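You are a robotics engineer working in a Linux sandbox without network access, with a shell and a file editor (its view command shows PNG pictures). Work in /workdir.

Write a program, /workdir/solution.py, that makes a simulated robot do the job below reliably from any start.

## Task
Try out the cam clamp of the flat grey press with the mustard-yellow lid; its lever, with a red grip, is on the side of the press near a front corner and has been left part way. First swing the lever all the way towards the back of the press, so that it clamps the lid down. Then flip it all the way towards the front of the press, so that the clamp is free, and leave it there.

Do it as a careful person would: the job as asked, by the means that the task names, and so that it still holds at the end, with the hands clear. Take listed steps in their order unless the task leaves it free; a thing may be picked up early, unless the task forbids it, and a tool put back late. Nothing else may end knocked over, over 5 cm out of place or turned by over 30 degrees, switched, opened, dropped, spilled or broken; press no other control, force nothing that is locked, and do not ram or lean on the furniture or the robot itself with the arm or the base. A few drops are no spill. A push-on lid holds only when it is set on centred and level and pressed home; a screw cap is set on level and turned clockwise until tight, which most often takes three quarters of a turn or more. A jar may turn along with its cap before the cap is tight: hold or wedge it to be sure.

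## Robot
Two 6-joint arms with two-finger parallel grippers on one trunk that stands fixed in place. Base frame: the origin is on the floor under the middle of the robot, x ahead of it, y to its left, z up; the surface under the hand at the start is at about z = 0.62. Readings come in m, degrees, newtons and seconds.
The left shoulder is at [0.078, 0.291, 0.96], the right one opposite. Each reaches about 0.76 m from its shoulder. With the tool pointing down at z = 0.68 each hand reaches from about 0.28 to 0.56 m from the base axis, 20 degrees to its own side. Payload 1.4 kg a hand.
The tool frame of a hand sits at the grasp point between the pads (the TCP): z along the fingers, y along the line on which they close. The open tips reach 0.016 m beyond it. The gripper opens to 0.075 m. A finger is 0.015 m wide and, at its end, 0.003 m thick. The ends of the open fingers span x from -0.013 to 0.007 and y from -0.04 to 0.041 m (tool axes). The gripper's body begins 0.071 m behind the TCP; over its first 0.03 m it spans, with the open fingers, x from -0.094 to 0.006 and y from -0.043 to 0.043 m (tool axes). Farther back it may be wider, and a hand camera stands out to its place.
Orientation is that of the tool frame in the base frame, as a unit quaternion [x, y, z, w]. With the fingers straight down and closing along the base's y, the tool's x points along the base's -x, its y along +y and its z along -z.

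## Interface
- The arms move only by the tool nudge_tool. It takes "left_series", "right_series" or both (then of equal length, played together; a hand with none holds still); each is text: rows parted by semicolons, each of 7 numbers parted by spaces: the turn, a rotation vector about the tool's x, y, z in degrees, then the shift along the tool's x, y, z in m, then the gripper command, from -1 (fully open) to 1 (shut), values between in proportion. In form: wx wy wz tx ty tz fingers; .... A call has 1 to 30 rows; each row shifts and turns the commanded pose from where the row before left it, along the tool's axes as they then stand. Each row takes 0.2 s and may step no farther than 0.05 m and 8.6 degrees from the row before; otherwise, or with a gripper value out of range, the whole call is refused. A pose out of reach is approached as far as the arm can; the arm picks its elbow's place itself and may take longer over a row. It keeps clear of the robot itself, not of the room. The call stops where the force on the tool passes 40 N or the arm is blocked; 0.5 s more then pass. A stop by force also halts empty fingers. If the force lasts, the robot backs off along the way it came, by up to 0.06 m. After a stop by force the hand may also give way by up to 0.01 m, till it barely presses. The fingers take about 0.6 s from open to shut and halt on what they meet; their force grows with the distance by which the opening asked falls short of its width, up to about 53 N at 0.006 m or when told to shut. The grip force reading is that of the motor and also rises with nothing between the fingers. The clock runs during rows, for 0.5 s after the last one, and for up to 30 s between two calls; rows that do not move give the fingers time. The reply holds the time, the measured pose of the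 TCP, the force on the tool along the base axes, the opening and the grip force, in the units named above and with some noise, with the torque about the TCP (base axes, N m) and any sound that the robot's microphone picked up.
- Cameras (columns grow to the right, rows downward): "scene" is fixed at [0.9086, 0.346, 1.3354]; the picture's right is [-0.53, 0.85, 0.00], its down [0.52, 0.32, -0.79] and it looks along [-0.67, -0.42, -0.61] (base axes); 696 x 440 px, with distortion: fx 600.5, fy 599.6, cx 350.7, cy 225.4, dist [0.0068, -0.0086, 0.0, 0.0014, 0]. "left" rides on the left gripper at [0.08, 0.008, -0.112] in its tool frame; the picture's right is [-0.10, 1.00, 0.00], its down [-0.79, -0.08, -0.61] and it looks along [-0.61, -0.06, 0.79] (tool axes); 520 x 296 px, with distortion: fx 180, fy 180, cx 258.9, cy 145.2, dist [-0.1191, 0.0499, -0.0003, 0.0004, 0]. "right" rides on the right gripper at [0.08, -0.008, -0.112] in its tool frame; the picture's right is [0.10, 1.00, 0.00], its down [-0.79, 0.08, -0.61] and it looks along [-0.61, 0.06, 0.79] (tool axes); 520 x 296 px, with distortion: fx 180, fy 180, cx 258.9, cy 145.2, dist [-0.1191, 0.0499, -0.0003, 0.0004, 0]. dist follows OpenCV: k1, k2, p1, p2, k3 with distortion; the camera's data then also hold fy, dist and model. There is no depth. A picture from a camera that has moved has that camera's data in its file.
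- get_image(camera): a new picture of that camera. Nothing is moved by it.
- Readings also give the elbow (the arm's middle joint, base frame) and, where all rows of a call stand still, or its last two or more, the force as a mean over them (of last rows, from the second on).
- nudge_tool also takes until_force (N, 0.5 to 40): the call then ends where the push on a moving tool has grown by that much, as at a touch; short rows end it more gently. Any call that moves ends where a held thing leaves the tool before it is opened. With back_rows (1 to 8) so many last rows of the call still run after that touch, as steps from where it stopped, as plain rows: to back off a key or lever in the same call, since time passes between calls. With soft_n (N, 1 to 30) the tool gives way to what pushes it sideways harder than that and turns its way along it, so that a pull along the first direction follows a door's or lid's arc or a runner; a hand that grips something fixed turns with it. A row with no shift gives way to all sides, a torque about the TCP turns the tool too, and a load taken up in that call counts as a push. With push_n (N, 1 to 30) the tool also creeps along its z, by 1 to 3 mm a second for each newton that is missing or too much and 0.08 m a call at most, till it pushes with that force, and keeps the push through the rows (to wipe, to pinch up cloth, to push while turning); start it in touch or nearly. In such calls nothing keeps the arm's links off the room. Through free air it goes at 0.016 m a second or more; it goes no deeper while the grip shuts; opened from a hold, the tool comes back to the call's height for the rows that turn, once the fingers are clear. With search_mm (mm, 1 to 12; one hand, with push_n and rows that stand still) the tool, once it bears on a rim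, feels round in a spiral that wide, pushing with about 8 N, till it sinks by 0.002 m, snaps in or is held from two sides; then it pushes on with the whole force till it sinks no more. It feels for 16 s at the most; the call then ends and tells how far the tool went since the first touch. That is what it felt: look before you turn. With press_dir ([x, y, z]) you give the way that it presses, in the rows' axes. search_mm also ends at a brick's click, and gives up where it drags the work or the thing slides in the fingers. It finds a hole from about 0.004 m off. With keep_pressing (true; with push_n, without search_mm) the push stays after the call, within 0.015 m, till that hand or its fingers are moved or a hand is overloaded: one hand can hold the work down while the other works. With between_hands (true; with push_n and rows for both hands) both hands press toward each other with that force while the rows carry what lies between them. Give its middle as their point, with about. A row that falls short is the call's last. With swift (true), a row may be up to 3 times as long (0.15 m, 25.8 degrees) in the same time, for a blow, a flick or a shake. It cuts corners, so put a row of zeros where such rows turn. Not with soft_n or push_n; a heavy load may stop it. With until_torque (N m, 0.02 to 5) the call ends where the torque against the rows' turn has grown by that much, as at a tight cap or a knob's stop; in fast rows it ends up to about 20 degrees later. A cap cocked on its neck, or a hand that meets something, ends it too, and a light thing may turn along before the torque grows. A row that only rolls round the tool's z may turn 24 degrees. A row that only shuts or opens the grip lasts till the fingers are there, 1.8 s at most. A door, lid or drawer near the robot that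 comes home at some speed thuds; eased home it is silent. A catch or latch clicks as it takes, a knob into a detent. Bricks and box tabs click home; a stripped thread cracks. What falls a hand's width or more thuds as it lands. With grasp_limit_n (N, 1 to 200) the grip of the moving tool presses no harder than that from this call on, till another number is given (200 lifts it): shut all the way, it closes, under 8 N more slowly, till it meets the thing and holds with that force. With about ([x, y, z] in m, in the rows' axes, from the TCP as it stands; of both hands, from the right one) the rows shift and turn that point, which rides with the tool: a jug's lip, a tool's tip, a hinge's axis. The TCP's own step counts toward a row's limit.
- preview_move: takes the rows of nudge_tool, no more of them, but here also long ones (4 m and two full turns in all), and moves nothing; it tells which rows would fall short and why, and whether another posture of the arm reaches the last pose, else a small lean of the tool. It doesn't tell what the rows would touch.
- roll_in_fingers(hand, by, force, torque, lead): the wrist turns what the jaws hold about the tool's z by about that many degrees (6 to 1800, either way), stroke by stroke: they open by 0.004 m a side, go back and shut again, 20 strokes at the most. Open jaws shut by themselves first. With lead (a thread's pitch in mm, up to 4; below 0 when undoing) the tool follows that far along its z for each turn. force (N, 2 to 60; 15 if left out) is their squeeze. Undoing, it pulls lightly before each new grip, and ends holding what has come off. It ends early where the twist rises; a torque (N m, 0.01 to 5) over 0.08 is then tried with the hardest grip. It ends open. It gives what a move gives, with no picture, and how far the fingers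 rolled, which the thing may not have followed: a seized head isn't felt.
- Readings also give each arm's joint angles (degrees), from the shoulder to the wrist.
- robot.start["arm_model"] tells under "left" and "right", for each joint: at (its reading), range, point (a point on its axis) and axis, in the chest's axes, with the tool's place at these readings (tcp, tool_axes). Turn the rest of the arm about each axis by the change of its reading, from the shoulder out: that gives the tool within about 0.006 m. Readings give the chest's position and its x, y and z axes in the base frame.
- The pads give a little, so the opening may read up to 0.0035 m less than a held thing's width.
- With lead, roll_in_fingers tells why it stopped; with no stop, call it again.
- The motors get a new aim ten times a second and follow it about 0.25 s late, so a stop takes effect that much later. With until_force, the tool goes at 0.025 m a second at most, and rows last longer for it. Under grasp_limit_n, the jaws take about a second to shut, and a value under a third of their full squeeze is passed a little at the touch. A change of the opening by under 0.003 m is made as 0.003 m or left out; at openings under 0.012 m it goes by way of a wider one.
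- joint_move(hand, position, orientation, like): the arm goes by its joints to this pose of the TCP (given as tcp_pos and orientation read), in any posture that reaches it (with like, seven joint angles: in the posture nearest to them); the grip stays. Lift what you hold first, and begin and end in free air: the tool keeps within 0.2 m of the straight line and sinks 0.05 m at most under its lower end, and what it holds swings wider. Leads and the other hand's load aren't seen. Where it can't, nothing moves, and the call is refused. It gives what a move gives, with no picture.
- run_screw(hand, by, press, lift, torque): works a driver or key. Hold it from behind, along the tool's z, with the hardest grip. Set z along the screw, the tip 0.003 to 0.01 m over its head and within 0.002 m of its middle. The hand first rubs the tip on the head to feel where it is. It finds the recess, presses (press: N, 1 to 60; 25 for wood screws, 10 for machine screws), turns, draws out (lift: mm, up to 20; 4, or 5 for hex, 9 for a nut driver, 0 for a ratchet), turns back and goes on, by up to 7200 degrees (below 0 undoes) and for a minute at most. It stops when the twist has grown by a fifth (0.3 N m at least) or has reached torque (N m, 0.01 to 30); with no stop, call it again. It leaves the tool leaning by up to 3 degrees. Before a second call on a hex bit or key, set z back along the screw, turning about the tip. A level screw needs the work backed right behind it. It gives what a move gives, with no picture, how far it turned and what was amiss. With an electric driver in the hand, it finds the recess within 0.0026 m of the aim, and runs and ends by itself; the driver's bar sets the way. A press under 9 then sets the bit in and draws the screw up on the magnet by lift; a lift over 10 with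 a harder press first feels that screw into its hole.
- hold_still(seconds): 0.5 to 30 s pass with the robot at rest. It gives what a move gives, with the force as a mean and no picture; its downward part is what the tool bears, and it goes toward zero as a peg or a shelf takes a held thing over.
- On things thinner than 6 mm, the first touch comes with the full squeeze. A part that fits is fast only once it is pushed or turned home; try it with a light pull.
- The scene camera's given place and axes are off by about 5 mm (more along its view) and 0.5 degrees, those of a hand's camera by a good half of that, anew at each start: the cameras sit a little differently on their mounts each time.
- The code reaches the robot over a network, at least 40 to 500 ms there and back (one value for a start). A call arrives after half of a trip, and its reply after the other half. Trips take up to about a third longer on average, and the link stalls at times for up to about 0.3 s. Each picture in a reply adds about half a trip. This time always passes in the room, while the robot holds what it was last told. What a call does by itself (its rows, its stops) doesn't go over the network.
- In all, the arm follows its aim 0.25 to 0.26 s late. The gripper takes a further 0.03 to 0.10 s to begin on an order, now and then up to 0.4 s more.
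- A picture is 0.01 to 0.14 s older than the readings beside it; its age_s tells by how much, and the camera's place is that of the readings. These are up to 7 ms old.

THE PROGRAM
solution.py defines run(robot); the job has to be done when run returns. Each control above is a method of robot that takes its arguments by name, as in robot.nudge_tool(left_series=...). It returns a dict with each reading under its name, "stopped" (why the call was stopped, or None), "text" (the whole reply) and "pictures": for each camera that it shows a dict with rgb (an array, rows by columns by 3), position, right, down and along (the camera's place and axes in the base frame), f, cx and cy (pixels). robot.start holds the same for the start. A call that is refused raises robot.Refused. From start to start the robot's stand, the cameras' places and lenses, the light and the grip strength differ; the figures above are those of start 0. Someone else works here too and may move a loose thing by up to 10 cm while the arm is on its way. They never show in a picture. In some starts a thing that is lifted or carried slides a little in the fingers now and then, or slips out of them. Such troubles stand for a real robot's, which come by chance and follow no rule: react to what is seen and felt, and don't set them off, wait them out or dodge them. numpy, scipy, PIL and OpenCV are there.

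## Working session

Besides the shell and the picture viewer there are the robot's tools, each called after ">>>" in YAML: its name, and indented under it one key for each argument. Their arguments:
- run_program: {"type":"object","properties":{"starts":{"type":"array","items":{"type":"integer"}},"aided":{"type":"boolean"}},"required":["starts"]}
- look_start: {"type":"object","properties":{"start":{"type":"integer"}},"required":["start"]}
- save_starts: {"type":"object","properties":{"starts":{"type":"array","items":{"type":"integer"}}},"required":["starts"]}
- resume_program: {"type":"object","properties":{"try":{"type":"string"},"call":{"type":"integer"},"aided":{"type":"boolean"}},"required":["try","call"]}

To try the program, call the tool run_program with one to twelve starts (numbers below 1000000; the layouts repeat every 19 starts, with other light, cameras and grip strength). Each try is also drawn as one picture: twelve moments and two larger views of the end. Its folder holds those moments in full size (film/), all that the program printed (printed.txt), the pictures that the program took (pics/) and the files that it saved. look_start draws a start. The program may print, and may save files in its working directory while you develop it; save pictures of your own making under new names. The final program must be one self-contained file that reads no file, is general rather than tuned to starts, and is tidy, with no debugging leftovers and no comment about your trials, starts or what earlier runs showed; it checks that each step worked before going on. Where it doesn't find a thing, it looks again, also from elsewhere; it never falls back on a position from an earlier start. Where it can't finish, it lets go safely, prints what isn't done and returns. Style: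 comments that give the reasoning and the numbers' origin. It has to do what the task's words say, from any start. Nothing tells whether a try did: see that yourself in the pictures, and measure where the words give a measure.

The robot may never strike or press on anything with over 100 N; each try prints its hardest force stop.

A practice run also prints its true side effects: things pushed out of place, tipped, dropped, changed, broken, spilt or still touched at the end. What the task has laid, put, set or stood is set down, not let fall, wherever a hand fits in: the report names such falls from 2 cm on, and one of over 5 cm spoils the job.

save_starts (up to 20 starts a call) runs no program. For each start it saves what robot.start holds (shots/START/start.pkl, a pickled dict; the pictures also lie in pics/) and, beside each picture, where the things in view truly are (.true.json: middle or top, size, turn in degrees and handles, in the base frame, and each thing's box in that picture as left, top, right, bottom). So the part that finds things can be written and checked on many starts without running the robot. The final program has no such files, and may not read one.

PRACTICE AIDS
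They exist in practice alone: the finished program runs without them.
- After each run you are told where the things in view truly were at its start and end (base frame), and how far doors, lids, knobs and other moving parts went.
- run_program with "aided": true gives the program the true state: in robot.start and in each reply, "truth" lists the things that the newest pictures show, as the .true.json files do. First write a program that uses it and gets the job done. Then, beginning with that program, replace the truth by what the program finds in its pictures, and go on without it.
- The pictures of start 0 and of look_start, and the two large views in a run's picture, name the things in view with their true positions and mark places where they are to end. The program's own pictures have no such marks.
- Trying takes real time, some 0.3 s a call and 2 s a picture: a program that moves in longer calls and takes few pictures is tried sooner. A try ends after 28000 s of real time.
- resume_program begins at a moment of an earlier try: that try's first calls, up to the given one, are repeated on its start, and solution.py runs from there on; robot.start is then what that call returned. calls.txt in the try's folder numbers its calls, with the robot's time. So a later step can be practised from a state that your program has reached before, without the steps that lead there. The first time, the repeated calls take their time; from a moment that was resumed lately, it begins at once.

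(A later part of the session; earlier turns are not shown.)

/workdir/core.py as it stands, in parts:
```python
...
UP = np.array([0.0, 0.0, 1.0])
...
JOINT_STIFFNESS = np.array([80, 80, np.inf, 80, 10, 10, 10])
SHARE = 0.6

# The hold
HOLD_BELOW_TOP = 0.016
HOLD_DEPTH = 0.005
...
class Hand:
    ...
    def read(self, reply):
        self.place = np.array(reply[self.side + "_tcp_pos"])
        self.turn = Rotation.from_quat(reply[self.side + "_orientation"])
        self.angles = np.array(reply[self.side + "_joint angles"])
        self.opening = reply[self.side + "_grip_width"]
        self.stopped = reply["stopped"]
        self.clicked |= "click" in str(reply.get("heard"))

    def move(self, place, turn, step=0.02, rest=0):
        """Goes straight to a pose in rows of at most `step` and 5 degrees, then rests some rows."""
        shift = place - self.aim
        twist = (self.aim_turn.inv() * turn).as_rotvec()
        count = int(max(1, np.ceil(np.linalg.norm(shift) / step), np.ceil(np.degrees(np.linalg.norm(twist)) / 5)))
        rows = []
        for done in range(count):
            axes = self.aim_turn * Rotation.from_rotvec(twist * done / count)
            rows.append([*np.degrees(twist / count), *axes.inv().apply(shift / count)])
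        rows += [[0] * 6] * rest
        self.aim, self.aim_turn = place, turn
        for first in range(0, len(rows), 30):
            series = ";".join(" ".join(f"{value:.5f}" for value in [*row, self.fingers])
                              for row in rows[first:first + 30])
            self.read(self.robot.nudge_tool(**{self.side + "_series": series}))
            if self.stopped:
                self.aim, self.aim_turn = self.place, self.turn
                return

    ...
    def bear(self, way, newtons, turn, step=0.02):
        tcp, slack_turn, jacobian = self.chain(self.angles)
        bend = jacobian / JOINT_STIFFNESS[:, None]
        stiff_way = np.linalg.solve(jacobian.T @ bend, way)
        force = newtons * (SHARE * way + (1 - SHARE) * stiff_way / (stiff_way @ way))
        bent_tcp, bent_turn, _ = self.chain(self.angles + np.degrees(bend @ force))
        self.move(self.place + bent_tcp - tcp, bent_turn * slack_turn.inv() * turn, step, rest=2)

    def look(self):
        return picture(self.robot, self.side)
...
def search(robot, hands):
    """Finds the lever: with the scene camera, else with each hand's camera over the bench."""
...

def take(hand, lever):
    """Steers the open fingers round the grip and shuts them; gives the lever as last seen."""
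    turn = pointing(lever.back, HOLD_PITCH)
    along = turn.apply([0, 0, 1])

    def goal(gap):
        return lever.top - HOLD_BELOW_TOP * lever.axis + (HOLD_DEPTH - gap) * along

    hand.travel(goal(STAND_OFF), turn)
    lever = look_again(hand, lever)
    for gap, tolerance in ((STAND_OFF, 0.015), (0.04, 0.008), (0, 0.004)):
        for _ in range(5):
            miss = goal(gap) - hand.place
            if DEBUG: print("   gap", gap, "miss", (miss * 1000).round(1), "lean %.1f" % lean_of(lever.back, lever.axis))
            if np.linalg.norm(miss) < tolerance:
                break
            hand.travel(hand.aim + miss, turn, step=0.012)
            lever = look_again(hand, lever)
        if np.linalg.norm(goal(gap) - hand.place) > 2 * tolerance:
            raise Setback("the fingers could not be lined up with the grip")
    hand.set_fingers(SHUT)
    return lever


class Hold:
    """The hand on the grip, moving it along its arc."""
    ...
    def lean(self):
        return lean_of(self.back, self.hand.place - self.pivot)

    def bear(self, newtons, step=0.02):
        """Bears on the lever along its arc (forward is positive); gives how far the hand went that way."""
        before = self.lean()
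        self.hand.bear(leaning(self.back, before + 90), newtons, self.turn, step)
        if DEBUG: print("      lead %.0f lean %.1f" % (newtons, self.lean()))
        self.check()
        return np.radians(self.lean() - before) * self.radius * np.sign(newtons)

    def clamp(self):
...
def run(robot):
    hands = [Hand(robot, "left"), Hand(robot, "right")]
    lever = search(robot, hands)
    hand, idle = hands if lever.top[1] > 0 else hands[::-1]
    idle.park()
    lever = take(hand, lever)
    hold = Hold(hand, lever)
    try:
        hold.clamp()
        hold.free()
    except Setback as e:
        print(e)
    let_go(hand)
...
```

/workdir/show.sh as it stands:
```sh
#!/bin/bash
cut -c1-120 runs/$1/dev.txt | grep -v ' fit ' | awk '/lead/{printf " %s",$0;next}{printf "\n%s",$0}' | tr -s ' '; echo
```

```bash
cd /workdir && cat > stats.py <<'E'
import pickle,sys,glob,re
import numpy as np
def hand(e): return 'left' if 'left_series' in e['kw'] else 'right'
def F(e): h=hand(e);return np.array(e.get(h+'_mean force',e[h+'_ft_force']))
for d in sorted(glob.glob('runs/%s_start*'%sys.argv[1]),key=lambda x:int(x.split('start')[1])):
    L=[e for e in pickle.load(open(d+'/log.pkl','rb')) if e['call']=='nudge_tool']
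    H=[e for e in L if e['kw'][hand(e)+'_series'].endswith(' 1.00000')]
    if not H: print(d,'no hold');continue
    h=hand(H[0]);c=[k for k,e in enumerate(H) if 'click' in str(e.get('heard'))]
    fs=[float(x) for x in re.findall(r'lead (-?\d+)',open(d+'/dev.txt').read())]
    Fx=np.array([F(e)[0] for e in H]);N=np.array([np.linalg.norm(F(e)) for e in H])
    w=[e[h+'_grip_width'] for e in H]
    print(d[5:],h[0],'grip %.0fN'%H[-1][h+'_gripper_force'],'w %.4f..%.4f'%(w[0],w[-1]),'clicks',len(c),'cmd %d..%d'%(min(fs),max(fs)),'Fx %.0f..%.0f'%(Fx.min(),Fx.max()),'|F|max %.0f'%N.max(),'lastF %.0f'%N[-3:].max(),'stops',[(k,e['stopped'].split(': ')[1][:14]) for k,e in enumerate(L) if e['stopped']],'leant' if any('leant' in e['text'] for e in L) else '','t',L[-1]['clock'],open(d+'/printed.txt').read().strip()[-100:])
E
python stats.py 009; ./show.sh 009_start1 | tail -44;  ./show.sh 009_start4 | sed -n 26,48p
```

```text
009_start0 l grip 53N w 0.0203..0.0192 clicks 1 cmd -38..38 Fx -33..34 |F|max 35 lastF 22 stops []  t 76.2 
009_start1 r grip 59N w 0.0207..0.0197 clicks 1 cmd -34..40 Fx -39..34 |F|max 41 lastF 28 stops [(22, 'the force on t')]  t 71.6 
009_start3 l grip 56N w 0.0210..0.0203 clicks 1 cmd -32..36 Fx -26..27 |F|max 28 lastF 18 stops [(7, 'the arm was bl'), (8, 'the arm was bl'), (9, 'the arm was bl'), (10, 'the arm was bl')]  t 76.2 
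009_start4 r grip 52N w 0.0218..0.0216 clicks 1 cmd -32..40 Fx -25..31 |F|max 31 lastF 22 stops [(23, 'the force on t')]  t 74.9 
009_start5 r grip 59N w 0.0205..0.0202 clicks 1 cmd -34..36 Fx -27..30 |F|max 31 lastF 24 stops []  t 87.7 
009_start6 l grip 60N w 0.0205..0.0201 clicks 1 cmd -30..38 Fx -25..30 |F|max 30 lastF 25 stops []  t 69.4 
 9 t 12.8 r [ 0.592 -0.021 0.824] F [-3. -2. 3.] |F| 4.7 w 0.0751 ang 17.2 
 gap 0 miss [-1. 0.3 2.5] lean 10.2
11 t 15.2 r [ 0.593 -0.022 0.824] F [-4. -2. 2.] |F| 4.7 w 0.0207 ang 17.2 
12 t 17.0 r [ 0.602 -0.023 0.826] F [-5. 4. -5.] |F| 8.4 w 0.0204 ang 14.9 lead -20 lean 7.4
13 t 18.3 r [ 0.61 -0.024 0.828] F [-8. 1. -1.] |F| 8.1 w 0.0204 ang 12.7 lead -20 lean 5.2
14 t 19.6 r [ 0.617 -0.024 0.83 ] F [-7. 1. -1.] |F| 7.6 w 0.0204 ang 10.5 lead -20 lean 3.1
15 t 20.8 r [ 0.624 -0.024 0.83 ] F [-8. 1. -1.] |F| 8.2 w 0.0204 ang 8.5 lead -20 lean 1.1
16 t 22.1 r [ 0.631 -0.024 0.831] F [-9. 1. 1.] |F| 9.1 w 0.0204 ang 6.6 lead -20 lean -0.8
17 t 23.3 r [ 0.634 -0.024 0.831] F [-15. -3. 3.] |F|15.7 w 0.0204 ang 5.7 lead -20 lean -1.7
18 t 24.6 r [ 0.636 -0.024 0.831] F [-19. -4. 3.] |F|19.6 w 0.0204 ang 5.3 lead -20 lean -2.2
19 t 25.9 r [ 0.638 -0.024 0.831] F [-20. -4. 4.] |F|20.4 w 0.0204 ang 4.8 lead -22 lean -2.7
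20 t 27.2 r [ 0.64 -0.024 0.831] F [-22. -4. 2.] |F|22.5 w 0.0204 ang 4.5 lead -24 lean -3.2
21 t 28.4 r [ 0.641 -0.024 0.832] F [-22. -2. 3.] |F|21.9 w 0.0204 ang 4.1 lead -26 lean -3.6
22 t 29.7 r [ 0.643 -0.024 0.832] F [-23. -2. 4.] |F|23.3 w 0.0204 ang 3.6 lead -28 lean -4.2
23 t 31.0 r [ 0.646 -0.025 0.832] F [-23. -2. 3.] |F|23.8 w 0.0204 ang 2.9 lead -30 lean -4.9
24 t 32.2 r [ 0.649 -0.025 0.832] F [-25. -2. 4.] |F|25.4 w 0.0204 ang 2.2 lead -32 lean -5.7
25 t 33.5 r [ 0.654 -0.025 0.832] F [-22. -1. 3.] |F|22.4 w 0.0204 ang 0.7 lead -34 lean -7.2
26 t 34.8 r [ 0.662 -0.025 0.832] F [-18. 0. 2.] |F|17.7 w 0.0204 ang -1.4 lead -34 lean -9.2
27 t 36.1 r [ 0.665 -0.025 0.831] F [-28. -5. 5.] |F|28.7 w 0.0204 ang -2.2 lead -34 lean -10.2
28 t 37.2 r [ 0.669 -0.023 0.832] F [-39. -9. 9.] |F|41.4 w 0.0201 ang -4.0 click stopped in row 3 (right hand): the lead -34 lean -11.2
29 t 38.4 r [ 0.668 -0.02 0.832] F [-4. -5. 1.] |F| 6.4 w 0.0201 ang -4.0 lead 0 lean -10.8
30 t 40.1 r [ 0.665 -0.019 0.833] F [16. -3. -3.] |F|16.9 w 0.0201 ang -3.9 lead 24 lean -10.0
31 t 41.4 r [ 0.664 -0.019 0.833] F [22. -0. -4.] |F|22.2 w 0.0201 ang -3.9 lead 24 lean -9.8
32 t 42.7 r [ 0.664 -0.019 0.833] F [25. 1. -5.] |F|25.4 w 0.0201 ang -3.9 lead 26 lean -9.8
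33 t 43.9 r [ 0.664 -0.019 0.833] F [24. -0. -4.] |F|24.9 w 0.0201 ang -3.9 lead 28 lean -9.7
34 t 45.2 r [ 0.663 -0.019 0.834] F [27. -0. -5.] |F|27.3 w 0.0201 ang -3.8 lead 30 lean -9.6
35 t 46.5 r [ 0.663 -0.019 0.834] F [30. 1. -6.] |F|30.3 w 0.0201 ang -3.8 lead 32 lean -9.5
36 t 47.8 r [ 0.663 -0.019 0.834] F [30. 0. -6.] |F|30.6 w 0.0201 ang -3.8 lead 34 lean -9.4
37 t 49.0 r [ 0.662 -0.019 0.834] F [31. 1. -6.] |F|31.4 w 0.0201 ang -3.6 lead 36 lean -9.2
38 t 50.3 r [ 0.66 -0.019 0.834] F [34. 2. -7.] |F|35.1 w 0.0201 ang -3.2 lead 38 lean -8.7
39 t 51.6 r [ 0.642 -0.019 0.834] F [15. -3. -2.] |F|14.9 w 0.0201 ang 2.5 lead 40 lean -3.8
40 t 53.0 r [ 0.629 -0.02 0.832] F [ 7. 2. -1.] |F| 7.6 w 0.0201 ang 7.0 lead 18 lean -0.1
41 t 54.3 r [ 0.615 -0.02 0.83 ] F [ 5. -0. -0.] |F| 4.7 w 0.0201 ang 11.2 lead 18 lean 3.8
42 t 55.8 r [ 0.6 -0.02 0.826] F [ 4. -0. 1.] |F| 4.4 w 0.0197 ang 15.6 lead 18 lean 8.1
43 t 57.2 r [ 0.584 -0.02 0.821] F [ 4. -0. 1.] |F| 4.4 w 0.0197 ang 20.6 lead 18 lean 12.8
44 t 58.7 r [ 0.565 -0.02 0.813] F [ 2. -2. 2.] |F| 3.7 w 0.0197 ang 26.6 lead 18 lean 18.7
45 t 60.1 r [ 0.543 -0.021 0.8 ] F [ 1. -2. 5.] |F| 5.3 w 0.0201 ang 34.1 lead 18 lean 26.1
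46 t 61.6 r [ 0.525 -0.021 0.788] F [10. 1. 5.] |F|11.1 w 0.0201 ang 40.0 lead 18 lean 32.2
47 t 63.1 r [ 0.523 -0.022 0.787] F [23. 3. 4.] |F|23.2 w 0.0197 ang 40.0 lead 18 lean 32.9
48 t 64.3 r [ 0.522 -0.023 0.787] F [27. 5. 3.] |F|27.9 w 0.0197 ang 40.0 lead 20 lean 33.0
49 t 66.6 r [ 0.526 -0.02 0.788] F [5. 2. 1.] |F| 5.1 w 0.0197 ang 40.0 lead 0 lean 31.9
50 t 67.4 r [ 0.526 -0.02 0.788] F [ 2. -2. 1.] |F| 2.7 w 0.0197 ang 40.0 
51 t 69.5 r [ 0.526 -0.02 0.788] F [-0. -2. 1.] |F| 1.8 w 0.0745 ang 40.0 
52 t 71.6 r [ 0.457 -0.017 0.816] F [ 1. 1. -3.] |F| 3.3 w 0.0745 ang 40.0 
23 t 28.0 r [ 0.61 -0.021 0.86 ] F [-21. -2. 2.] |F|21.2 w 0.0216 ang 3.7 lead -28 lean 0.7
24 t 29.2 r [ 0.613 -0.021 0.86 ] F [-23. -3. 3.] |F|23.8 w 0.0216 ang 2.9 lead -30 lean -0.1
25 t 30.4 r [ 0.617 -0.021 0.861] F [-23. -3. 3.] |F|23.8 w 0.0216 ang 2.0 lead -30 lean -1.0
26 t 31.6 r [ 0.62 -0.021 0.861] F [-23. -3. 2.] |F|23.1 w 0.0216 ang 1.1 lead -30 lean -2.0
27 t 32.8 r [ 0.626 -0.021 0.861] F [-20. -2. 2.] |F|19.9 w 0.0216 ang -0.7 lead -30 lean -3.6
28 t 34.0 r [ 0.63 -0.021 0.86 ] F [-20. -3. 2.] |F|20.4 w 0.0216 ang -1.9 lead -30 lean -4.7
29 t 35.2 r [ 0.632 -0.022 0.86 ] F [-25. -4. 4.] |F|25.8 w 0.0216 ang -2.4 lead -30 lean -5.4
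30 t 36.2 r [ 0.637 -0.018 0.859] F [-24. -1. 4.] |F|24.0 w 0.0213 ang -4.0 click stopped in row 3 (right hand): the lead -32 lean -6.6
31 t 37.4 r [ 0.636 -0.016 0.859] F [-6. -6. 2.] |F| 8.7 w 0.0213 ang -4.0 lead 0 lean -6.4
32 t 39.0 r [ 0.632 -0.011 0.858] F [ 9. -5. -1.] |F|10.4 w 0.0213 ang -3.9 lead 24 lean -5.5
33 t 40.2 r [ 0.632 -0.011 0.858] F [13. -4. -1.] |F|13.6 w 0.0213 ang -3.9 lead 24 lean -5.4
34 t 41.5 r [ 0.632 -0.01 0.858] F [19. -1. -3.] |F|19.2 w 0.0213 ang -3.9 lead 26 lean -5.3
35 t 42.6 r [ 0.631 -0.01 0.858] F [21. -1. -3.] |F|21.6 w 0.0213 ang -3.9 lead 28 lean -5.2
36 t 43.9 r [ 0.631 -0.009 0.858] F [20. -3. -3.] |F|20.5 w 0.0213 ang -3.9 lead 30 lean -5.1
37 t 45.0 r [ 0.63 -0.009 0.858] F [25. -1. -4.] |F|25.6 w 0.0213 ang -3.8 lead 32 lean -4.9
38 t 46.2 r [ 0.63 -0.008 0.858] F [26. -2. -4.] |F|25.8 w 0.0213 ang -3.8 lead 34 lean -4.8
39 t 47.5 r [ 0.63 -0.008 0.858] F [30. 1. -5.] |F|31.0 w 0.0213 ang -3.7 lead 36 lean -4.7
40 t 48.7 r [ 0.629 -0.008 0.858] F [31. 1. -5.] |F|31.3 w 0.0213 ang -3.6 lead 38 lean -4.5
41 t 49.9 r [ 0.617 -0.008 0.857] F [20. -2. -3.] |F|20.2 w 0.0216 ang 0.2 lead 40 lean -1.2
42 t 51.3 r [ 0.616 -0.011 0.858] F [14. 3. -3.] |F|14.9 w 0.0213 ang 1.0 lead 18 lean -0.9
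43 t 52.5 r [ 0.612 -0.011 0.857] F [13. 3. -3.] |F|13.8 w 0.0216 ang 2.3 lead 20 lean 0.3
44 t 53.7 r [ 0.604 -0.011 0.857] F [ 8. 1. -2.] |F| 8.6 w 0.0216 ang 4.5 lead 20 lean 2.4
45 t 54.9 r [ 0.596 -0.011 0.856] F [ 6. -1. -2.] |F| 6.1 w 0.0216 ang 6.9 lead 20 lean 4.7
```

```bash
cd /workdir && ./show.sh 009_start3 | head -34; python - <<'E'
import pickle,numpy as np
L=[e for e in pickle.load(open('/workdir/runs/009_start3/log.pkl','rb')) if e['call']=='nudge_tool']
for e in L[5:14]: print(e['left_joint angles'],e['left_orientation'],e['left_torque'],e['stopped'] and e['stopped'][:20],len(e['kw']['left_series'].split(';')),e['kw']['left_series'].split(';')[0])
for s in (0,1,4,5,6):
    L=[e for e in pickle.load(open('/workdir/runs/009_start%d/log.pkl'%s,'rb')) if e['call']=='nudge_tool']
    h='left' if 'left_series' in L[-1]['kw'] else 'right'
    Q=np.array([e[h+'_joint angles'] for e in L[1:]]);print(s,h,Q.min(0),Q.max(0))
E
```

```text
 lid heading -3.8 length 0.254 median 0.136
 2 t 2.8 r [ 0.283 -0.3 1. ] F [4. 1. 1.] |F| 4.0 w 0.075 ang 17.2 
 3 t 6.7 l [0.465 0.041 0.866] F [-2. 2. 3.] |F| 4.3 w 0.075 ang 17.2 
 gap 0.1 miss [-4.8 -8.8 22.3] lean 15.6
 5 t 8.3 l [0.46 0.033 0.882] F [ 0. 0. -5.] |F| 4.9 w 0.075 ang 17.2 
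 gap 0.1 miss [ 1.5 -2.2 7.3] lean 14.3
 gap 0.04 miss [60.4 -6. -3.1] lean 14.3
 7 t 10.5 l [0.52 0.025 0.889] F [-2. 3. 2.] |F| 4.4 w 0.075 ang 17.2 
 gap 0.04 miss [ -0.2 5.5 -14. ] lean 16.8
 9 t 12.0 l [0.522 0.029 0.876] F [-0. -0. 3.] |F| 3.0 w 0.075 ang 17.2 
 gap 0.04 miss [-3.4 2.3 -1.4] lean 17.8
 gap 0 miss [36. -0.3 -8.3] lean 17.8
11 t 13.8 l [0.556 0.031 0.868] F [-4. 2. 2.] |F| 4.8 w 0.075 ang 17.2 
 gap 0 miss [ 0.7 -2. -1.2] lean 18.6
13 t 16.0 l [0.556 0.029 0.866] F [-4. 2. 2.] |F| 4.6 w 0.021 ang 17.3 
14 t 18.5 l [0.563 0.029 0.869] F [-7. 0. -6.] |F| 8.7 w 0.0208 ang 15.2 stopped in row 7 (left hand): the arm was blo lead -20 lean 16.3
15 t 21.0 l [0.571 0.029 0.871] F [-7. -0. -4.] |F| 7.8 w 0.0208 ang 12.9 stopped in row 7 (left hand): the arm was blo lead -20 lean 14.0
16 t 23.3 l [0.577 0.029 0.872] F [-8. 0. -4.] |F| 9.2 w 0.0208 ang 11.2 stopped in row 6 (left hand): the arm was blo lead -20 lean 12.3
17 t 25.6 l [0.587 0.029 0.874] F [-6. 0. -4.] |F| 7.4 w 0.0208 ang 8.3 stopped in row 6 (left hand): the arm was bloc lead -20 lean 9.5
18 t 27.3 l [0.595 0.032 0.878] F [-9. 0. -4.] |F| 9.3 w 0.0208 ang 6.5 lead -20 lean 7.1
19 t 28.5 l [0.599 0.032 0.878] F [-14. 3. -1.] |F|14.6 w 0.0208 ang 5.6 lead -20 lean 6.0
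20 t 29.7 l [0.601 0.032 0.878] F [-18. 4. 1.] |F|18.5 w 0.0208 ang 5.1 lead -20 lean 5.6
21 t 30.9 l [0.603 0.033 0.878] F [-21. 5. 1.] |F|21.2 w 0.0208 ang 4.4 lead -22 lean 4.8
22 t 32.0 l [0.605 0.033 0.878] F [-23. 5. 2.] |F|23.3 w 0.0208 ang 4.1 lead -24 lean 4.3
23 t 33.2 l [0.606 0.033 0.878] F [-22. 5. 2.] |F|22.8 w 0.0207 ang 3.8 lead -26 lean 4.0
24 t 34.4 l [0.61 0.033 0.879] F [-23. 4. 2.] |F|23.3 w 0.0207 ang 2.9 lead -28 lean 3.0
25 t 35.5 l [0.613 0.034 0.879] F [-22. 4. 2.] |F|22.8 w 0.0207 ang 2.0 lead -28 lean 2.2
26 t 36.7 l [0.618 0.034 0.879] F [-23. 5. 2.] |F|23.1 w 0.0207 ang 0.8 lead -30 lean 0.8
27 t 37.9 l [0.623 0.034 0.879] F [-18. 1. -0.] |F|17.7 w 0.0206 ang -0.7 lead -30 lean -0.6
28 t 39.1 l [0.627 0.034 0.879] F [-21. 4. 1.] |F|21.2 w 0.0206 ang -1.9 lead -30 lean -1.9
29 t 40.2 l [0.629 0.034 0.878] F [-26. 6. 3.] |F|27.3 w 0.0206 ang -2.3 lead -30 lean -2.3
30 t 41.4 l [0.636 0.033 0.879] F [-20. 2. 2.] |F|20.0 w 0.0204 ang -4.0 click lead -32 lean -4.5
31 t 43.2 l [0.633 0.028 0.877] F [-3. 2. -1.] |F| 3.6 w 0.0204 ang -4.0 lead 0 lean -3.8
[37.4, 43.2, 0.0, 113.2, -55.2, 123.4, 6.7] [0.02, 0.762, -0.022, 0.647] [-0.04, -0.09, 0.03] None 5 0.00000 0.00000 0.00000 0.00049 0.00052 0.00920 -1.00000
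[37.4, 43.3, 0.0, 113.0, -54.9, 122.7, 6.8] [0.024, 0.763, -0.027, 0.645] [-0.09, 0.0, -0.06] None 5 0.00000 0.00000 0.00000 0.00000 0.00000 0.00000 1.00000
[36.4, 43.4, 0.0, 111.6, -53.7, 120.6, 6.2] [0.033, 0.764, -0.032, 0.643] [0.07, 0.16, -0.04] stopped in row 7 (le 7 -0.12539 -2.57647 -1.77724 -0.01712 0.00141 0.00391 1.00000
[35.8, 44.0, 0.0, 109.9, -53.0, 120.0, 5.9] [0.034, 0.762, -0.033, 0.645] [0.08, 0.11, -0.06] stopped in row 7 (le 7 -0.48751 -2.46940 -1.59196 -0.01572 0.00212 0.00427 1.00000
[35.3, 44.3, 0.0, 108.4, -51.3, 119.2, 5.9] [0.036, 0.765, -0.033, 0.643] [0.09, 0.01, -0.04] stopped in row 6 (le 6 -0.66263 -2.83738 -1.84677 -0.01851 0.00291 0.00528 1.00000
[34.7, 45.5, 0.0, 106.0, -50.8, 118.9, 5.7] [0.032, 0.762, -0.033, 0.646] [0.05, 0.09, -0.06] stopped in row 6 (le 6 -0.72764 -2.85661 -1.80193 -0.01790 0.00315 0.00517 1.00000
[33.8, 45.8, 0.0, 104.5, -50.0, 118.3, 5.5] [0.03, 0.76, -0.033, 0.648] [0.27, 0.0, 0.13] None 6 -0.64634 -2.47299 -1.54628 -0.01625 0.00331 0.00511 1.00000
[33.4, 45.9, 0.0, 103.4, -48.2, 117.6, 5.6] [0.033, 0.764, -0.033, 0.643] [0.16, 0.15, -0.03] None 3 0.05269 0.78046 0.64238 0.00141 0.00383 0.00633 1.00000
[33.3, 46.1, 0.0, 102.8, -47.5, 117.6, 5.6] [0.033, 0.765, -0.032, 0.642] [0.19, 0.19, -0.08] None 3 -0.10345 0.08362 0.14943 0.00102 0.00122 0.00385 1.00000
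0 left [ 29.8  31.3   0.   84.2 -66.5 116.    3.1] [ 49.9  57.5   0.  133.1 -39.3 138.5  11.1]
1 right [ 30.9  39.2   0.   76.9 -65.6 118.3   5.1] [ 50.1  64.5   0.  127.2 -38.7 140.5  12.6]
4 right [ 32.9  37.3   0.   87.4 -66.8 119.2   7.7] [ 53.3  55.8   0.  131.3 -40.3 142.4  13.4]
5 right [ 27.3  30.6   0.   93.4 -72.  114.7   5.1] [ 47.6  53.2   0.  140.3 -44.7 136.8  10.7]
6 left [ 30.2  34.8   0.   85.8 -68.3 117.3   6.5] [ 50.3  57.9   0.  133.1 -41.2 139.   11.6]
```

```bash
cd /workdir && python - <<'E'
import pickle,re
for s in (0,1):
    L=pickle.load(open('/workdir/runs/008_start%d/log.pkl'%s,'rb'))
    print([re.search(r'at (\d+) N',e['stopped']).group(1) for e in L if e['stopped']])
    print(set(re.sub(r'\d+','#',e['stopped']) for e in L if e['stopped']))
s=open('core.py').read()
s=s.replace('''        force = newtons * (SHARE * way + (1 - SHARE) * stiff_way / (stiff_way @ way))
''','''        easy = np.clip(newtons, -EASY_FORCE, EASY_FORCE)
        force = easy * stiff_way / (stiff_way @ way) + (newtons - easy) * way
''').replace("SHARE = 0.6","EASY_FORCE = 18")
s=s.replace("np.linalg.norm(twist)) / 5)","np.linalg.norm(twist)) / 8)")
open('core.py','w').write(s)
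E
cat > exp.py <<'E'

def free(self):
    # experiment: brisk tugs from the slack state, re-clamping in between
    for step in (0.05,0.02):
        for force in (36,40,44,48,52,56,60):
            l0=self.lean()
            print('TUG',step,force)
            self.bear(force,step)
            gone=self.lean()-l0>2.5
            self.bear(0)
            if gone: break
        self.clamp()
    print('SHOVE at the stop')
    for force in (44,50,56):
        self.bear(-force,0.05);self.bear(0)
    _free(self)
_free=Hold.free;Hold.free=free
E
cat core.py exp.py devtail.py > solution.py
```

```text
['40', '40', '40', '40', '40', '40', '40', '40', '40', '41', '44', '44', '41', '44', '44', '42', '43', '45', '44', '44']
{'stopped in row # (left hand): the force on the tool passed its limit at # N (the readings are from after the stop); the commanded pose is now the measured one'}
['40', '40', '40', '40', '40', '41', '41', '42', '42', '42']
{'stopped in row # (right hand): the force on the tool passed its limit at # N (the readings are from after the stop); the commanded pose is now the measured one'}
```

>>> run_program:
  starts: [0,1]
  aided: true

```text
start 0: the program ran to its end; ended at 86 s after 65 calls; force stops 10, the hardest at 41 N; side effects: mounter clamp was not taken as far as it goes; picture: runs/010_start0/film.png
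truly, at the start (base frame, m): platen clamp lever middle [0.584, 0.032, 0.772], turned to 17.2 degrees (shut -4.0, open 40.0); blue paint swatch middle [0.443, 0.46, 0.852], turned -90.0 degrees; sprung shoe of the clamp lever middle [0.594, 0.017, 0.738], slid to -0.0 (shut 0.0, open 0.004); dry mounting press power switch middle [0.554, -0.035, 0.656], turned to -7.0 degrees (shut -7.0, open 7.0); light box dimmer dial middle [0.516, 0.52, 0.895], turned to 0.0 degrees (shut 0.0, open 120.0)
truly, at the end (base frame, m): platen clamp lever middle [0.629, 0.032, 0.777], turned to -4.0 degrees (shut -4.0, open 40.0); sprung shoe of the clamp lever middle [0.626, 0.017, 0.743], slid to 0.0015 (shut 0.0, open 0.004); dry mounting press power switch middle [0.554, -0.035, 0.656], turned to -7.0 degrees (shut -7.0, open 7.0); desk fan vanes middle [0.803, 0.18, 0.885], turned to 0.0 degrees (shut 0.0, open 180.0); desk fan speed dial middle [0.775, 0.18, 0.667], turned to 0.0 degrees (shut 0.0, open 120.0); heated platen middle [0.696, -0.205, 0.717], turned to -0.0 degrees (shut 0.0, open 65.0); desk fan middle [0.845, 0.18, 0.819], turned -90.0 degrees; dry mounting press middle [0.71, -0.194, 0.675], turned -90.0 degrees; top plan chest drawer middle [0.599, -0.18, 0.532], slid to 0.0 (shut 0.0, open 0.613); blue paint swatch middle [0.443, 0.46, 0.852], turned -90.0 degrees
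truly, parts that move: platen clamp lever turns from -4 (shut) to 40 (open) degrees: 17.2 at the start, -4 to 17.4 on the way, -4 at the end; sprung shoe of the clamp lever slides from 0 (shut) to 4 (open) mm: -0 at the start, -0 to 2.4 on the way, 1.5 at the end; dry mounting press power switch turns from -7 (shut) to 7 (open) degrees: -7 at the start, -7 to -7 on the way, -7 at the end; light box dimmer dial turns from 0 (shut) to 120 (open) degrees: 0 at the start, 0 to 0 on the way, 0 at the end; desk fan vanes turns from 0 (shut) to 180 (open) degrees: 0 at the start, 0 to 0 on the way, 0 at the end; heated platen turns from 0 (shut) to 65 (open) degrees: -0 at the start, -0 to -0 on the way, -0 at the end; desk fan speed dial turns from 0 (shut) to 120 (open) degrees: 0 at the start, 0 to 0 on the way, 0 at the end; top plan chest drawer slides from 0 (shut) to 613 (open) mm: 0 at the start, 0 to 0 on the way, 0 at the end

start 1: the program ran to its end; ended at 153 s after 106 calls; force stops 7, the hardest at 41 N; side effects: mounter clamp was not taken as far as it goes; picture: runs/010_start1/film.png
truly, at the start (base frame, m): platen clamp lever middle [0.584, -0.018, 0.772], turned to 17.2 degrees (shut -4.0, open 40.0); blue paint swatch middle [0.443, 0.41, 0.852], turned -90.0 degrees; sprung shoe of the clamp lever middle [0.594, -0.033, 0.738], slid to -0.0 (shut 0.0, open 0.004); dry mounting press power switch middle [0.554, -0.085, 0.656], turned to -7.0 degrees (shut -7.0, open 7.0); light box dimmer dial middle [0.516, 0.47, 0.895], turned to 0.0 degrees (shut 0.0, open 120.0); heated platen middle [0.696, -0.255, 0.717], turned to -0.0 degrees (shut 0.0, open 65.0)
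truly, at the end (base frame, m): platen clamp lever middle [0.629, -0.018, 0.777], turned to -4.0 degrees (shut -4.0, open 40.0); sprung shoe of the clamp lever middle [0.626, -0.033, 0.743], slid to 0.0015 (shut 0.0, open 0.004); blue paint swatch middle [0.443, 0.41, 0.852], turned -90.0 degrees; desk fan vanes middle [0.803, 0.13, 0.885], turned to 0.0 degrees (shut 0.0, open 180.0); light box dimmer dial middle [0.516, 0.47, 0.895], turned to 0.0 degrees (shut 0.0, open 120.0); heated platen middle [0.696, -0.255, 0.717], turned to -0.0 degrees (shut 0.0, open 65.0); desk fan speed dial middle [0.775, 0.13, 0.667], turned to 0.0 degrees (shut 0.0, open 120.0); desk fan middle [0.845, 0.13, 0.819], turned -90.0 degrees; dry mounting press middle [0.71, -0.244, 0.675], turned -90.0 degrees; drawing pencil middle [0.448, 0.61, 0.854], turned -85.0 degrees; top plan chest drawer middle [0.599, -0.23, 0.532], slid to 0.0 (shut 0.0, open 0.613)
truly, parts that move: platen clamp lever turns from -4 (shut) to 40 (open) degrees: 17.2 at the start, -4 to 17.2 on the way, -4 at the end; sprung shoe of the clamp lever slides from 0 (shut) to 4 (open) mm: -0 at the start, -0 to 2.4 on the way, 1.5 at the end; dry mounting press power switch turns from -7 (shut) to 7 (open) degrees: -7 at the start, -7 to -7 on the way, -7 at the end; light box dimmer dial turns from 0 (shut) to 120 (open) degrees: 0 at the start, 0 to 0 on the way, 0 at the end; heated platen turns from 0 (shut) to 65 (open) degrees: -0 at the start, -0 to -0 on the way, -0 at the end; desk fan vanes turns from 0 (shut) to 180 (open) degrees: 0 at the start, 0 to 0 on the way, 0 at the end; desk fan speed dial turns from 0 (shut) to 120 (open) degrees: 0 at the start, 0 to 0 on the way, 0 at the end; top plan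 chest drawer slides from 0 (shut) to 613 (open) mm: 0 at the start, 0 to 0 on the way, 0 at the end
```

```bash
cd /workdir && python stats.py 010; for s in 0 1; do cut -c1-175 runs/010_start$s/dev.txt | grep -v ' fit ' | sed 's/(.*hand): the//; s/on the tool passed its limit//' | awk '/lead/{printf " %s",$0;next}{printf "\n%s",$0}' | tr -s ' ' | grep -A2 -E 'TUG|SHOVE|click|stopped' | grep -v '^--' | cut -c1-150; done
```

```text
010_start0 l grip 53N w 0.0200..0.0182 clicks 1 cmd -50..60 Fx -38..39 |F|max 41 lastF 38 stops [(24, 'the force on t'), (25, 'the force on t'), (29, 'the force on t'), (31, 'the force on t'), (33, 'the force on t'), (35, 'the force on t'), (37, 'the force on t'), (39, 'the force on t'), (55, 'the force on t'), (56, 'the force on t')]  t 85.4 
010_start1 r grip 59N w 0.0207..0.0190 clicks 3 cmd -56..60 Fx -38..37 |F|max 39 lastF 39 stops [(34, 'the force on t'), (49, 'the force on t'), (81, 'the force on t'), (94, 'the force on t'), (95, 'the force on t'), (96, 'the force on t'), (97, 'the force on t')]  t 153.2 
30 t 38.1 l [0.651 0.035 0.859] F [-38. 8. 9.] |F|40.4 w 0.0192 ang -2.2 stopped in row 3 force at 40 N (the readings lead -36 lean -7.7
31 t 40.0 l [0.661 0.037 0.859] F [-37. 7. 10.] |F|38.9 w 0.0192 ang -4.0 click stopped in row 6 force at 40 N (the readings lead -38 lean -10.5
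32 t 41.2 l [0.657 0.032 0.859] F [ 6. -1. -2.] |F| 6.5 w 0.019 ang -4.0 lead 0 lean -9.4
TUG 0.05 36
33 t 42.7 l [0.653 0.028 0.859] F [ 35. -5. -10.] |F|36.7 w 0.0192 ang -3.7 lead 36 lean -8.2
34 t 44.4 l [0.655 0.031 0.86 ] F [16. -5. -4.] |F|16.8 w 0.0192 ang -3.8 lead 0 lean -8.8
TUG 0.05 40
35 t 45.5 l [0.656 0.03 0.859] F [ 2. 1. -0.] |F| 2.0 w 0.0192 ang -4.0 stopped in row 3 force at 41 N (the readings lead 40 lean -9.2
36 t 46.8 l [0.656 0.031 0.859] F [ 5. 1. -2.] |F| 5.3 w 0.0192 ang -4.0 lead 0 lean -9.2
TUG 0.05 44
37 t 48.1 l [0.656 0.031 0.858] F [ 39. -3. -11.] |F|40.7 w 0.0192 ang -4.0 stopped in row 4 force at 40 N (the readings lead 44 lean -9.0
38 t 49.4 l [0.656 0.032 0.859] F [ 5. -1. -1.] |F| 5.7 w 0.0192 ang -4.0 lead 0 lean -9.2
TUG 0.05 48
39 t 50.5 l [0.656 0.031 0.859] F [ 1. 1. -2.] |F| 2.9 w 0.0192 ang -4.0 stopped in row 3 force at 41 N (the readings lead 48 lean -9.0
40 t 51.8 l [0.656 0.032 0.859] F [ 5. -2. -2.] |F| 6.2 w 0.0192 ang -4.0 lead 0 lean -9.1
TUG 0.05 52
41 t 53.0 l [0.656 0.031 0.859] F [ 3. 1. -2.] |F| 3.6 w 0.0192 ang -4.0 stopped in row 3 force at 41 N (the readings lead 52 lean -9.0
42 t 54.2 l [0.656 0.032 0.859] F [ 7. -2. -2.] |F| 6.9 w 0.0192 ang -4.0 lead 0 lean -9.0
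TUG 0.05 56
43 t 55.5 l [0.655 0.03 0.859] F [ 2. -0. -1.] |F| 2.5 w 0.0195 ang -4.0 stopped in row 4 force at 41 N (the readings lead 56 lean -8.8
44 t 56.8 l [0.656 0.032 0.859] F [ 7. -2. -3.] |F| 7.8 w 0.0192 ang -4.0 lead 0 lean -8.9
TUG 0.05 60
45 t 58.0 l [0.655 0.031 0.859] F [ 2. -0. -2.] |F| 3.0 w 0.0195 ang -4.0 stopped in row 3 force at 41 N (the readings lead 60 lean -8.8
46 t 59.3 l [0.655 0.031 0.859] F [ 5. -0. -2.] |F| 5.4 w 0.0192 ang -4.0 lead 0 lean -8.8
47 t 60.6 l [0.658 0.034 0.858] F [-9. 3. 3.] |F|10.4 w 0.0195 ang -4.0 lead -20 lean -9.5
61 t 78.5 l [0.662 0.035 0.858] F [-36. 4. 9.] |F|37.7 w 0.0187 ang -4.0 stopped in row 3 force at 40 N (the readings lead -48 lean -10.6
62 t 80.4 l [0.665 0.035 0.858] F [ 2. -3. -2.] |F| 4.1 w 0.0185 ang -4.0 stopped in row 6 force at 40 N (the readings lead -50 lean -11.4
the clamp did not click home
63 t 81.3 l [0.664 0.034 0.857] F [ 3. -3. 0.] |F| 4.2 w 0.0182 ang -4.0 
64 t 83.3 l [0.666 0.038 0.858] F [ 2. -2. -0.] |F| 2.9 w 0.075 ang -4.0 
28 t 35.9 r [ 0.673 -0.024 0.828] F [-24. -2. 5.] |F|25.0 w 0.0201 ang -4.0 click lead -36 lean -12.5
29 t 37.6 r [ 0.671 -0.023 0.829] F [-11. -7. 3.] |F|13.7 w 0.0201 ang -4.0 lead 0 lean -11.9
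TUG 0.05 36
30 t 39.0 r [ 0.665 -0.019 0.831] F [19. -3. -5.] |F|19.6 w 0.0201 ang -3.9 lead 36 lean -10.2
31 t 40.7 r [ 0.668 -0.021 0.831] F [ 8. 3. -1.] |F| 8.4 w 0.0201 ang -4.0 lead 0 lean -11.0
TUG 0.05 40
32 t 42.2 r [ 0.664 -0.019 0.831] F [26. -1. -6.] |F|26.4 w 0.0201 ang -3.9 lead 40 lean -9.9
33 t 44.1 r [ 0.668 -0.021 0.83 ] F [10. 5. -1.] |F|10.9 w 0.0201 ang -4.0 lead 0 lean -11.0
TUG 0.05 44
34 t 45.5 r [ 0.663 -0.018 0.832] F [30. -1. -6.] |F|30.6 w 0.0201 ang -3.8 lead 44 lean -9.6
35 t 47.4 r [ 0.667 -0.021 0.831] F [14. 7. -3.] |F|15.7 w 0.0201 ang -3.9 lead 0 lean -10.8
TUG 0.05 48
36 t 48.9 r [ 0.662 -0.018 0.832] F [32. -1. -6.] |F|32.8 w 0.0201 ang -3.8 lead 48 lean -9.4
37 t 51.0 r [ 0.667 -0.021 0.83 ] F [10. 4. -2.] |F|11.1 w 0.0201 ang -3.9 lead 0 lean -10.7
TUG 0.05 52
38 t 52.4 r [ 0.66 -0.018 0.832] F [37. -1. -8.] |F|37.6 w 0.0201 ang -3.6 lead 52 lean -9.0
39 t 54.5 r [ 0.665 -0.021 0.831] F [12. 5. -2.] |F|12.9 w 0.0201 ang -3.5 lead 0 lean -10.3
TUG 0.05 56
40 t 55.8 r [ 0.659 -0.02 0.831] F [ 0. 3. -1.] |F| 3.5 w 0.0201 ang -1.6 stopped in row 4 force at 40 N (the reading lead 56 lean -8.8
41 t 57.1 r [ 0.661 -0.023 0.831] F [ 6. 5. -3.] |F| 8.4 w 0.0201 ang -1.6 lead 0 lean -9.2
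TUG 0.05 60
42 t 58.8 r [ 0.624 -0.018 0.83 ] F [ 3. -12. 3.] |F|12.5 w 0.0201 ang 7.4 lead 60 lean 0.9
43 t 60.9 r [ 0.624 -0.023 0.828] F [ 2. 4. -1.] |F| 4.1 w 0.0201 ang 9.2 lead 0 lean 1.0
55 t 76.1 r [ 0.67 -0.021 0.83 ] F [ 6. 1. -2.] |F| 6.2 w 0.0197 ang -4.0 click stopped in row 2 force at 40 N (the reading lead -30 lean -11.7
56 t 77.3 r [ 0.671 -0.02 0.83 ] F [-4. -5. 2.] |F| 6.7 w 0.0197 ang -4.0 lead 0 lean -11.9
TUG 0.02 36
57 t 79.0 r [ 0.667 -0.019 0.831] F [21. -3. -3.] |F|21.2 w 0.0197 ang -3.9 lead 36 lean -10.7
58 t 80.7 r [ 0.67 -0.021 0.83 ] F [10. 4. -1.] |F|10.4 w 0.0197 ang -3.9 lead 0 lean -11.5
TUG 0.02 40
59 t 82.5 r [ 0.666 -0.019 0.831] F [29. 0. -7.] |F|29.6 w 0.0197 ang -3.8 lead 40 lean -10.4
60 t 84.2 r [ 0.669 -0.021 0.831] F [12. 5. -1.] |F|13.5 w 0.0197 ang -3.9 lead 0 lean -11.4
TUG 0.02 44
61 t 86.0 r [ 0.665 -0.019 0.832] F [29. -2. -5.] |F|29.6 w 0.0197 ang -3.8 lead 44 lean -10.2
62 t 88.0 r [ 0.669 -0.021 0.831] F [14. 7. -2.] |F|16.0 w 0.0197 ang -3.9 lead 0 lean -11.4
TUG 0.02 48
63 t 89.8 r [ 0.664 -0.019 0.832] F [31. -2. -5.] |F|31.1 w 0.0197 ang -3.8 lead 48 lean -9.9
64 t 91.7 r [ 0.669 -0.021 0.831] F [15. 7. -2.] |F|16.8 w 0.0201 ang -3.9 lead 0 lean -11.3
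TUG 0.02 52
65 t 93.9 r [ 0.662 -0.018 0.832] F [35. -2. -6.] |F|35.2 w 0.0201 ang -3.5 lead 52 lean -9.4
66 t 96.0 r [ 0.667 -0.021 0.831] F [12. 5. -1.] |F|12.9 w 0.0201 ang -3.3 lead 0 lean -10.7
TUG 0.02 56
67 t 98.1 r [ 0.642 -0.019 0.833] F [13. -8. -0.] |F|15.1 w 0.0197 ang 2.9 lead 56 lean -4.0
68 t100.1 r [ 0.639 -0.024 0.831] F [-1. 3. -0.] |F| 3.1 w 0.0197 ang 5.4 lead 0 lean -3.2
81 t116.8 r [ 0.679 -0.025 0.829] F [-19. -0. 4.] |F|19.1 w 0.0194 ang -4.0 click lead -36 lean -14.0
82 t118.4 r [ 0.676 -0.023 0.83 ] F [-9. -6. 3.] |F|11.3 w 0.0194 ang -4.0 lead 0 lean -13.3
SHOVE at the stop
83 t119.9 r [ 0.681 -0.025 0.829] F [-30. 1. 8.] |F|30.7 w 0.0194 ang -4.0 lead -44 lean -14.6
84 t121.8 r [ 0.677 -0.023 0.83 ] F [-13. -6. 3.] |F|14.5 w 0.0194 ang -4.0 lead 0 lean -13.6
87 t126.6 r [ 0.68 -0.024 0.83 ] F [-38. 2. 10.] |F|39.0 w 0.019 ang -4.0 stopped in row 4 force at 41 N (the reading lead -56 lean -14.2
88 t127.8 r [ 0.68 -0.023 0.829] F [-11. -4. 0.] |F|11.8 w 0.019 ang -4.0 lead 0 lean -14.2
89 t129.3 r [ 0.676 -0.02 0.83 ] F [ 6. -2. -4.] |F| 7.5 w 0.019 ang -4.0 lead 24 lean -13.2
100 t142.9 r [ 0.675 -0.021 0.83 ] F [10. 5. -2.] |F|10.9 w 0.019 ang -4.0 stopped in row 2 force at 40 N (the reading lead 44 lean -13.0
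101 t144.5 r [ 0.675 -0.021 0.831] F [16. 8. -5.] |F|18.8 w 0.019 ang -4.0 stopped in row 5 force at 40 N (the reading lead 46 lean -13.0
102 t146.2 r [ 0.675 -0.02 0.83 ] F [ 8. 4. -1.] |F| 9.5 w 0.019 ang -4.0 stopped in row 6 force at 40 N (the reading lead 48 lean -12.9
103 t148.2 r [ 0.675 -0.021 0.83 ] F [ 37. 0. -10.] |F|38.8 w 0.019 ang -4.0 stopped in row 7 force at 40 N (the reading lead 50 lean -12.9
the lever did not come to its front stop
104 t149.1 r [ 0.675 -0.021 0.83 ] F [12. 4. -3.] |F|12.7 w 0.019 ang -4.0 
```

```bash
cd /workdir && python - <<'E'
s=open('core.py').read()
s=s.replace("""    lever = take(hand, lever)
    hold = Hold(hand, lever)""","""    take(hand, lever)
    hold = Hold(hand, lever)""").replace("HOLD_BELOW_TOP = 0.016","HOLD_BELOW_TOP = 0.014")
s=s.replace("turn, step, rest=2)\n\n    def look","turn, step, rest=3)\n\n    def look")
open('core.py','w').write(s)
E
cat > exp.py <<'E'

def cycle(self):
    T0=self.turn;side=np.cross(UP,self.back)
    for _ in range(8):
        if self.bear(-18)<0.003: break
    for name,axis in (('none',0*UP),('pitch',side),('yaw',UP)):
        for sign in (-1,1):
            print('VAR',name,sign)
            self.hand.clicked=False;f=24;l0=self.lean();done=False
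            while not done and f<46:
                adv=0
                for a in (4,-4):
                    self.turn=Rotation.from_rotvec(np.radians(a)*axis)*T0
                    adv+=self.bear(sign*f)
                    done=self.hand.clicked if sign<0 else self.lean()-l0>4
                    if done: break
                if adv<0.003: f+=2
            print('END',name,sign,f,a)
            self.turn=T0;self.bear(0)
Hold.clamp=cycle
E
cat core.py exp.py devtail.py > solution.py
```

```text
(no output)
```

>>> run_program:
  starts: [0,1]
  aided: true

```text
start 0: the program ran to its end; ended at 115 s after 76 calls; force stops 0; side effects: mounter clamp was not taken as far as it goes; picture: runs/011_start0/film.png
truly, at the start (base frame, m): platen clamp lever middle [0.584, 0.032, 0.772], turned to 17.2 degrees (shut -4.0, open 40.0); blue paint swatch middle [0.443, 0.46, 0.852], turned -90.0 degrees; sprung shoe of the clamp lever middle [0.594, 0.017, 0.738], slid to -0.0 (shut 0.0, open 0.004); dry mounting press power switch middle [0.554, -0.035, 0.656], turned to -7.0 degrees (shut -7.0, open 7.0); light box dimmer dial middle [0.516, 0.52, 0.895], turned to 0.0 degrees (shut 0.0, open 120.0)
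truly, at the end (base frame, m): platen clamp lever middle [0.629, 0.032, 0.777], turned to -4.0 degrees (shut -4.0, open 40.0); sprung shoe of the clamp lever middle [0.626, 0.017, 0.743], slid to 0.0015 (shut 0.0, open 0.004); desk fan vanes middle [0.803, 0.18, 0.885], turned to 0.0 degrees (shut 0.0, open 180.0); dry mounting press power switch middle [0.554, -0.035, 0.656], turned to -7.0 degrees (shut -7.0, open 7.0); desk fan speed dial middle [0.775, 0.18, 0.667], turned to 0.0 degrees (shut 0.0, open 120.0); heated platen middle [0.696, -0.205, 0.717], turned to -0.0 degrees (shut 0.0, open 65.0); desk fan middle [0.845, 0.18, 0.819], turned -90.0 degrees; dry mounting press middle [0.71, -0.194, 0.675], turned -90.0 degrees; top plan chest drawer middle [0.599, -0.18, 0.532], slid to 0.0 (shut 0.0, open 0.613); desk fan plug middle [1.028, -0.1, 0.8], turned -90.0 degrees; desk fan cord middle [0.991, 0.004, 0.649]
truly, parts that move: platen clamp lever turns from -4 (shut) to 40 (open) degrees: 17.2 at the start, -4 to 17.3 on the way, -4 at the end; sprung shoe of the clamp lever slides from 0 (shut) to 4 (open) mm: -0 at the start, -0 to 2.4 on the way, 1.5 at the end; dry mounting press power switch turns from -7 (shut) to 7 (open) degrees: -7 at the start, -7 to -7 on the way, -7 at the end; light box dimmer dial turns from 0 (shut) to 120 (open) degrees: 0 at the start, 0 to 0 on the way, 0 at the end; desk fan vanes turns from 0 (shut) to 180 (open) degrees: 0 at the start, 0 to 0 on the way, 0 at the end; heated platen turns from 0 (shut) to 65 (open) degrees: -0 at the start, -0 to -0 on the way, -0 at the end; desk fan speed dial turns from 0 (shut) to 120 (open) degrees: 0 at the start, 0 to 0 on the way, 0 at the end; top plan chest drawer slides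 from 0 (shut) to 613 (open) mm: 0 at the start, 0 to 0 on the way, 0 at the end

start 1: the program ran to its end; ended at 183 s after 120 calls; force stops 9, the hardest at 40 N; side effects: none; picture: runs/011_start1/film.png
truly, at the start (base frame, m): platen clamp lever middle [0.584, -0.018, 0.772], turned to 17.2 degrees (shut -4.0, open 40.0); blue paint swatch middle [0.443, 0.41, 0.852], turned -90.0 degrees; sprung shoe of the clamp lever middle [0.594, -0.033, 0.738], slid to -0.0 (shut 0.0, open 0.004); dry mounting press power switch middle [0.554, -0.085, 0.656], turned to -7.0 degrees (shut -7.0, open 7.0); light box dimmer dial middle [0.516, 0.47, 0.895], turned to 0.0 degrees (shut 0.0, open 120.0); heated platen middle [0.696, -0.255, 0.717], turned to -0.0 degrees (shut 0.0, open 65.0)
truly, at the end (base frame, m): platen clamp lever middle [0.541, -0.018, 0.749], turned to 40.0 degrees (shut -4.0, open 40.0); sprung shoe of the clamp lever middle [0.564, -0.033, 0.722], slid to -0.0 (shut 0.0, open 0.004); blue paint swatch middle [0.443, 0.41, 0.852], turned -90.0 degrees; light box dimmer dial middle [0.516, 0.47, 0.895], turned to 0.0 degrees (shut 0.0, open 120.0); heated platen middle [0.696, -0.255, 0.717], turned to -0.0 degrees (shut 0.0, open 65.0); drawing pencil middle [0.448, 0.61, 0.854], turned -85.0 degrees; desk fan vanes middle [0.803, 0.13, 0.885], turned to 0.0 degrees (shut 0.0, open 180.0); dry mounting press middle [0.71, -0.244, 0.675], turned -90.0 degrees; desk fan speed dial middle [0.775, 0.13, 0.667], turned to 0.0 degrees (shut 0.0, open 120.0); top plan chest drawer middle [0.599, -0.23, 0.532], slid to 0.0 (shut 0.0, open 0.613); desk fan middle [0.845, 0.13, 0.819], turned -90.0 degrees
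truly, parts that move: platen clamp lever turns from -4 (shut) to 40 (open) degrees: 17.2 at the start, -4 to 40 on the way, 40 at the end; sprung shoe of the clamp lever slides from 0 (shut) to 4 (open) mm: -0 at the start, -0 to 2.4 on the way, -0 at the end; dry mounting press power switch turns from -7 (shut) to 7 (open) degrees: -7 at the start, -7 to -7 on the way, -7 at the end; light box dimmer dial turns from 0 (shut) to 120 (open) degrees: 0 at the start, 0 to 0 on the way, 0 at the end; heated platen turns from 0 (shut) to 65 (open) degrees: -0 at the start, -0 to -0 on the way, -0 at the end; desk fan vanes turns from 0 (shut) to 180 (open) degrees: 0 at the start, 0 to 0 on the way, 0 at the end; desk fan speed dial turns from 0 (shut) to 120 (open) degrees: 0 at the start, 0 to 0 on the way, 0 at the end; top plan chest drawer slides from 0 (shut) to 613 (open) mm: 0 at the start, 0 to 0 on the way, 0 at the end
```

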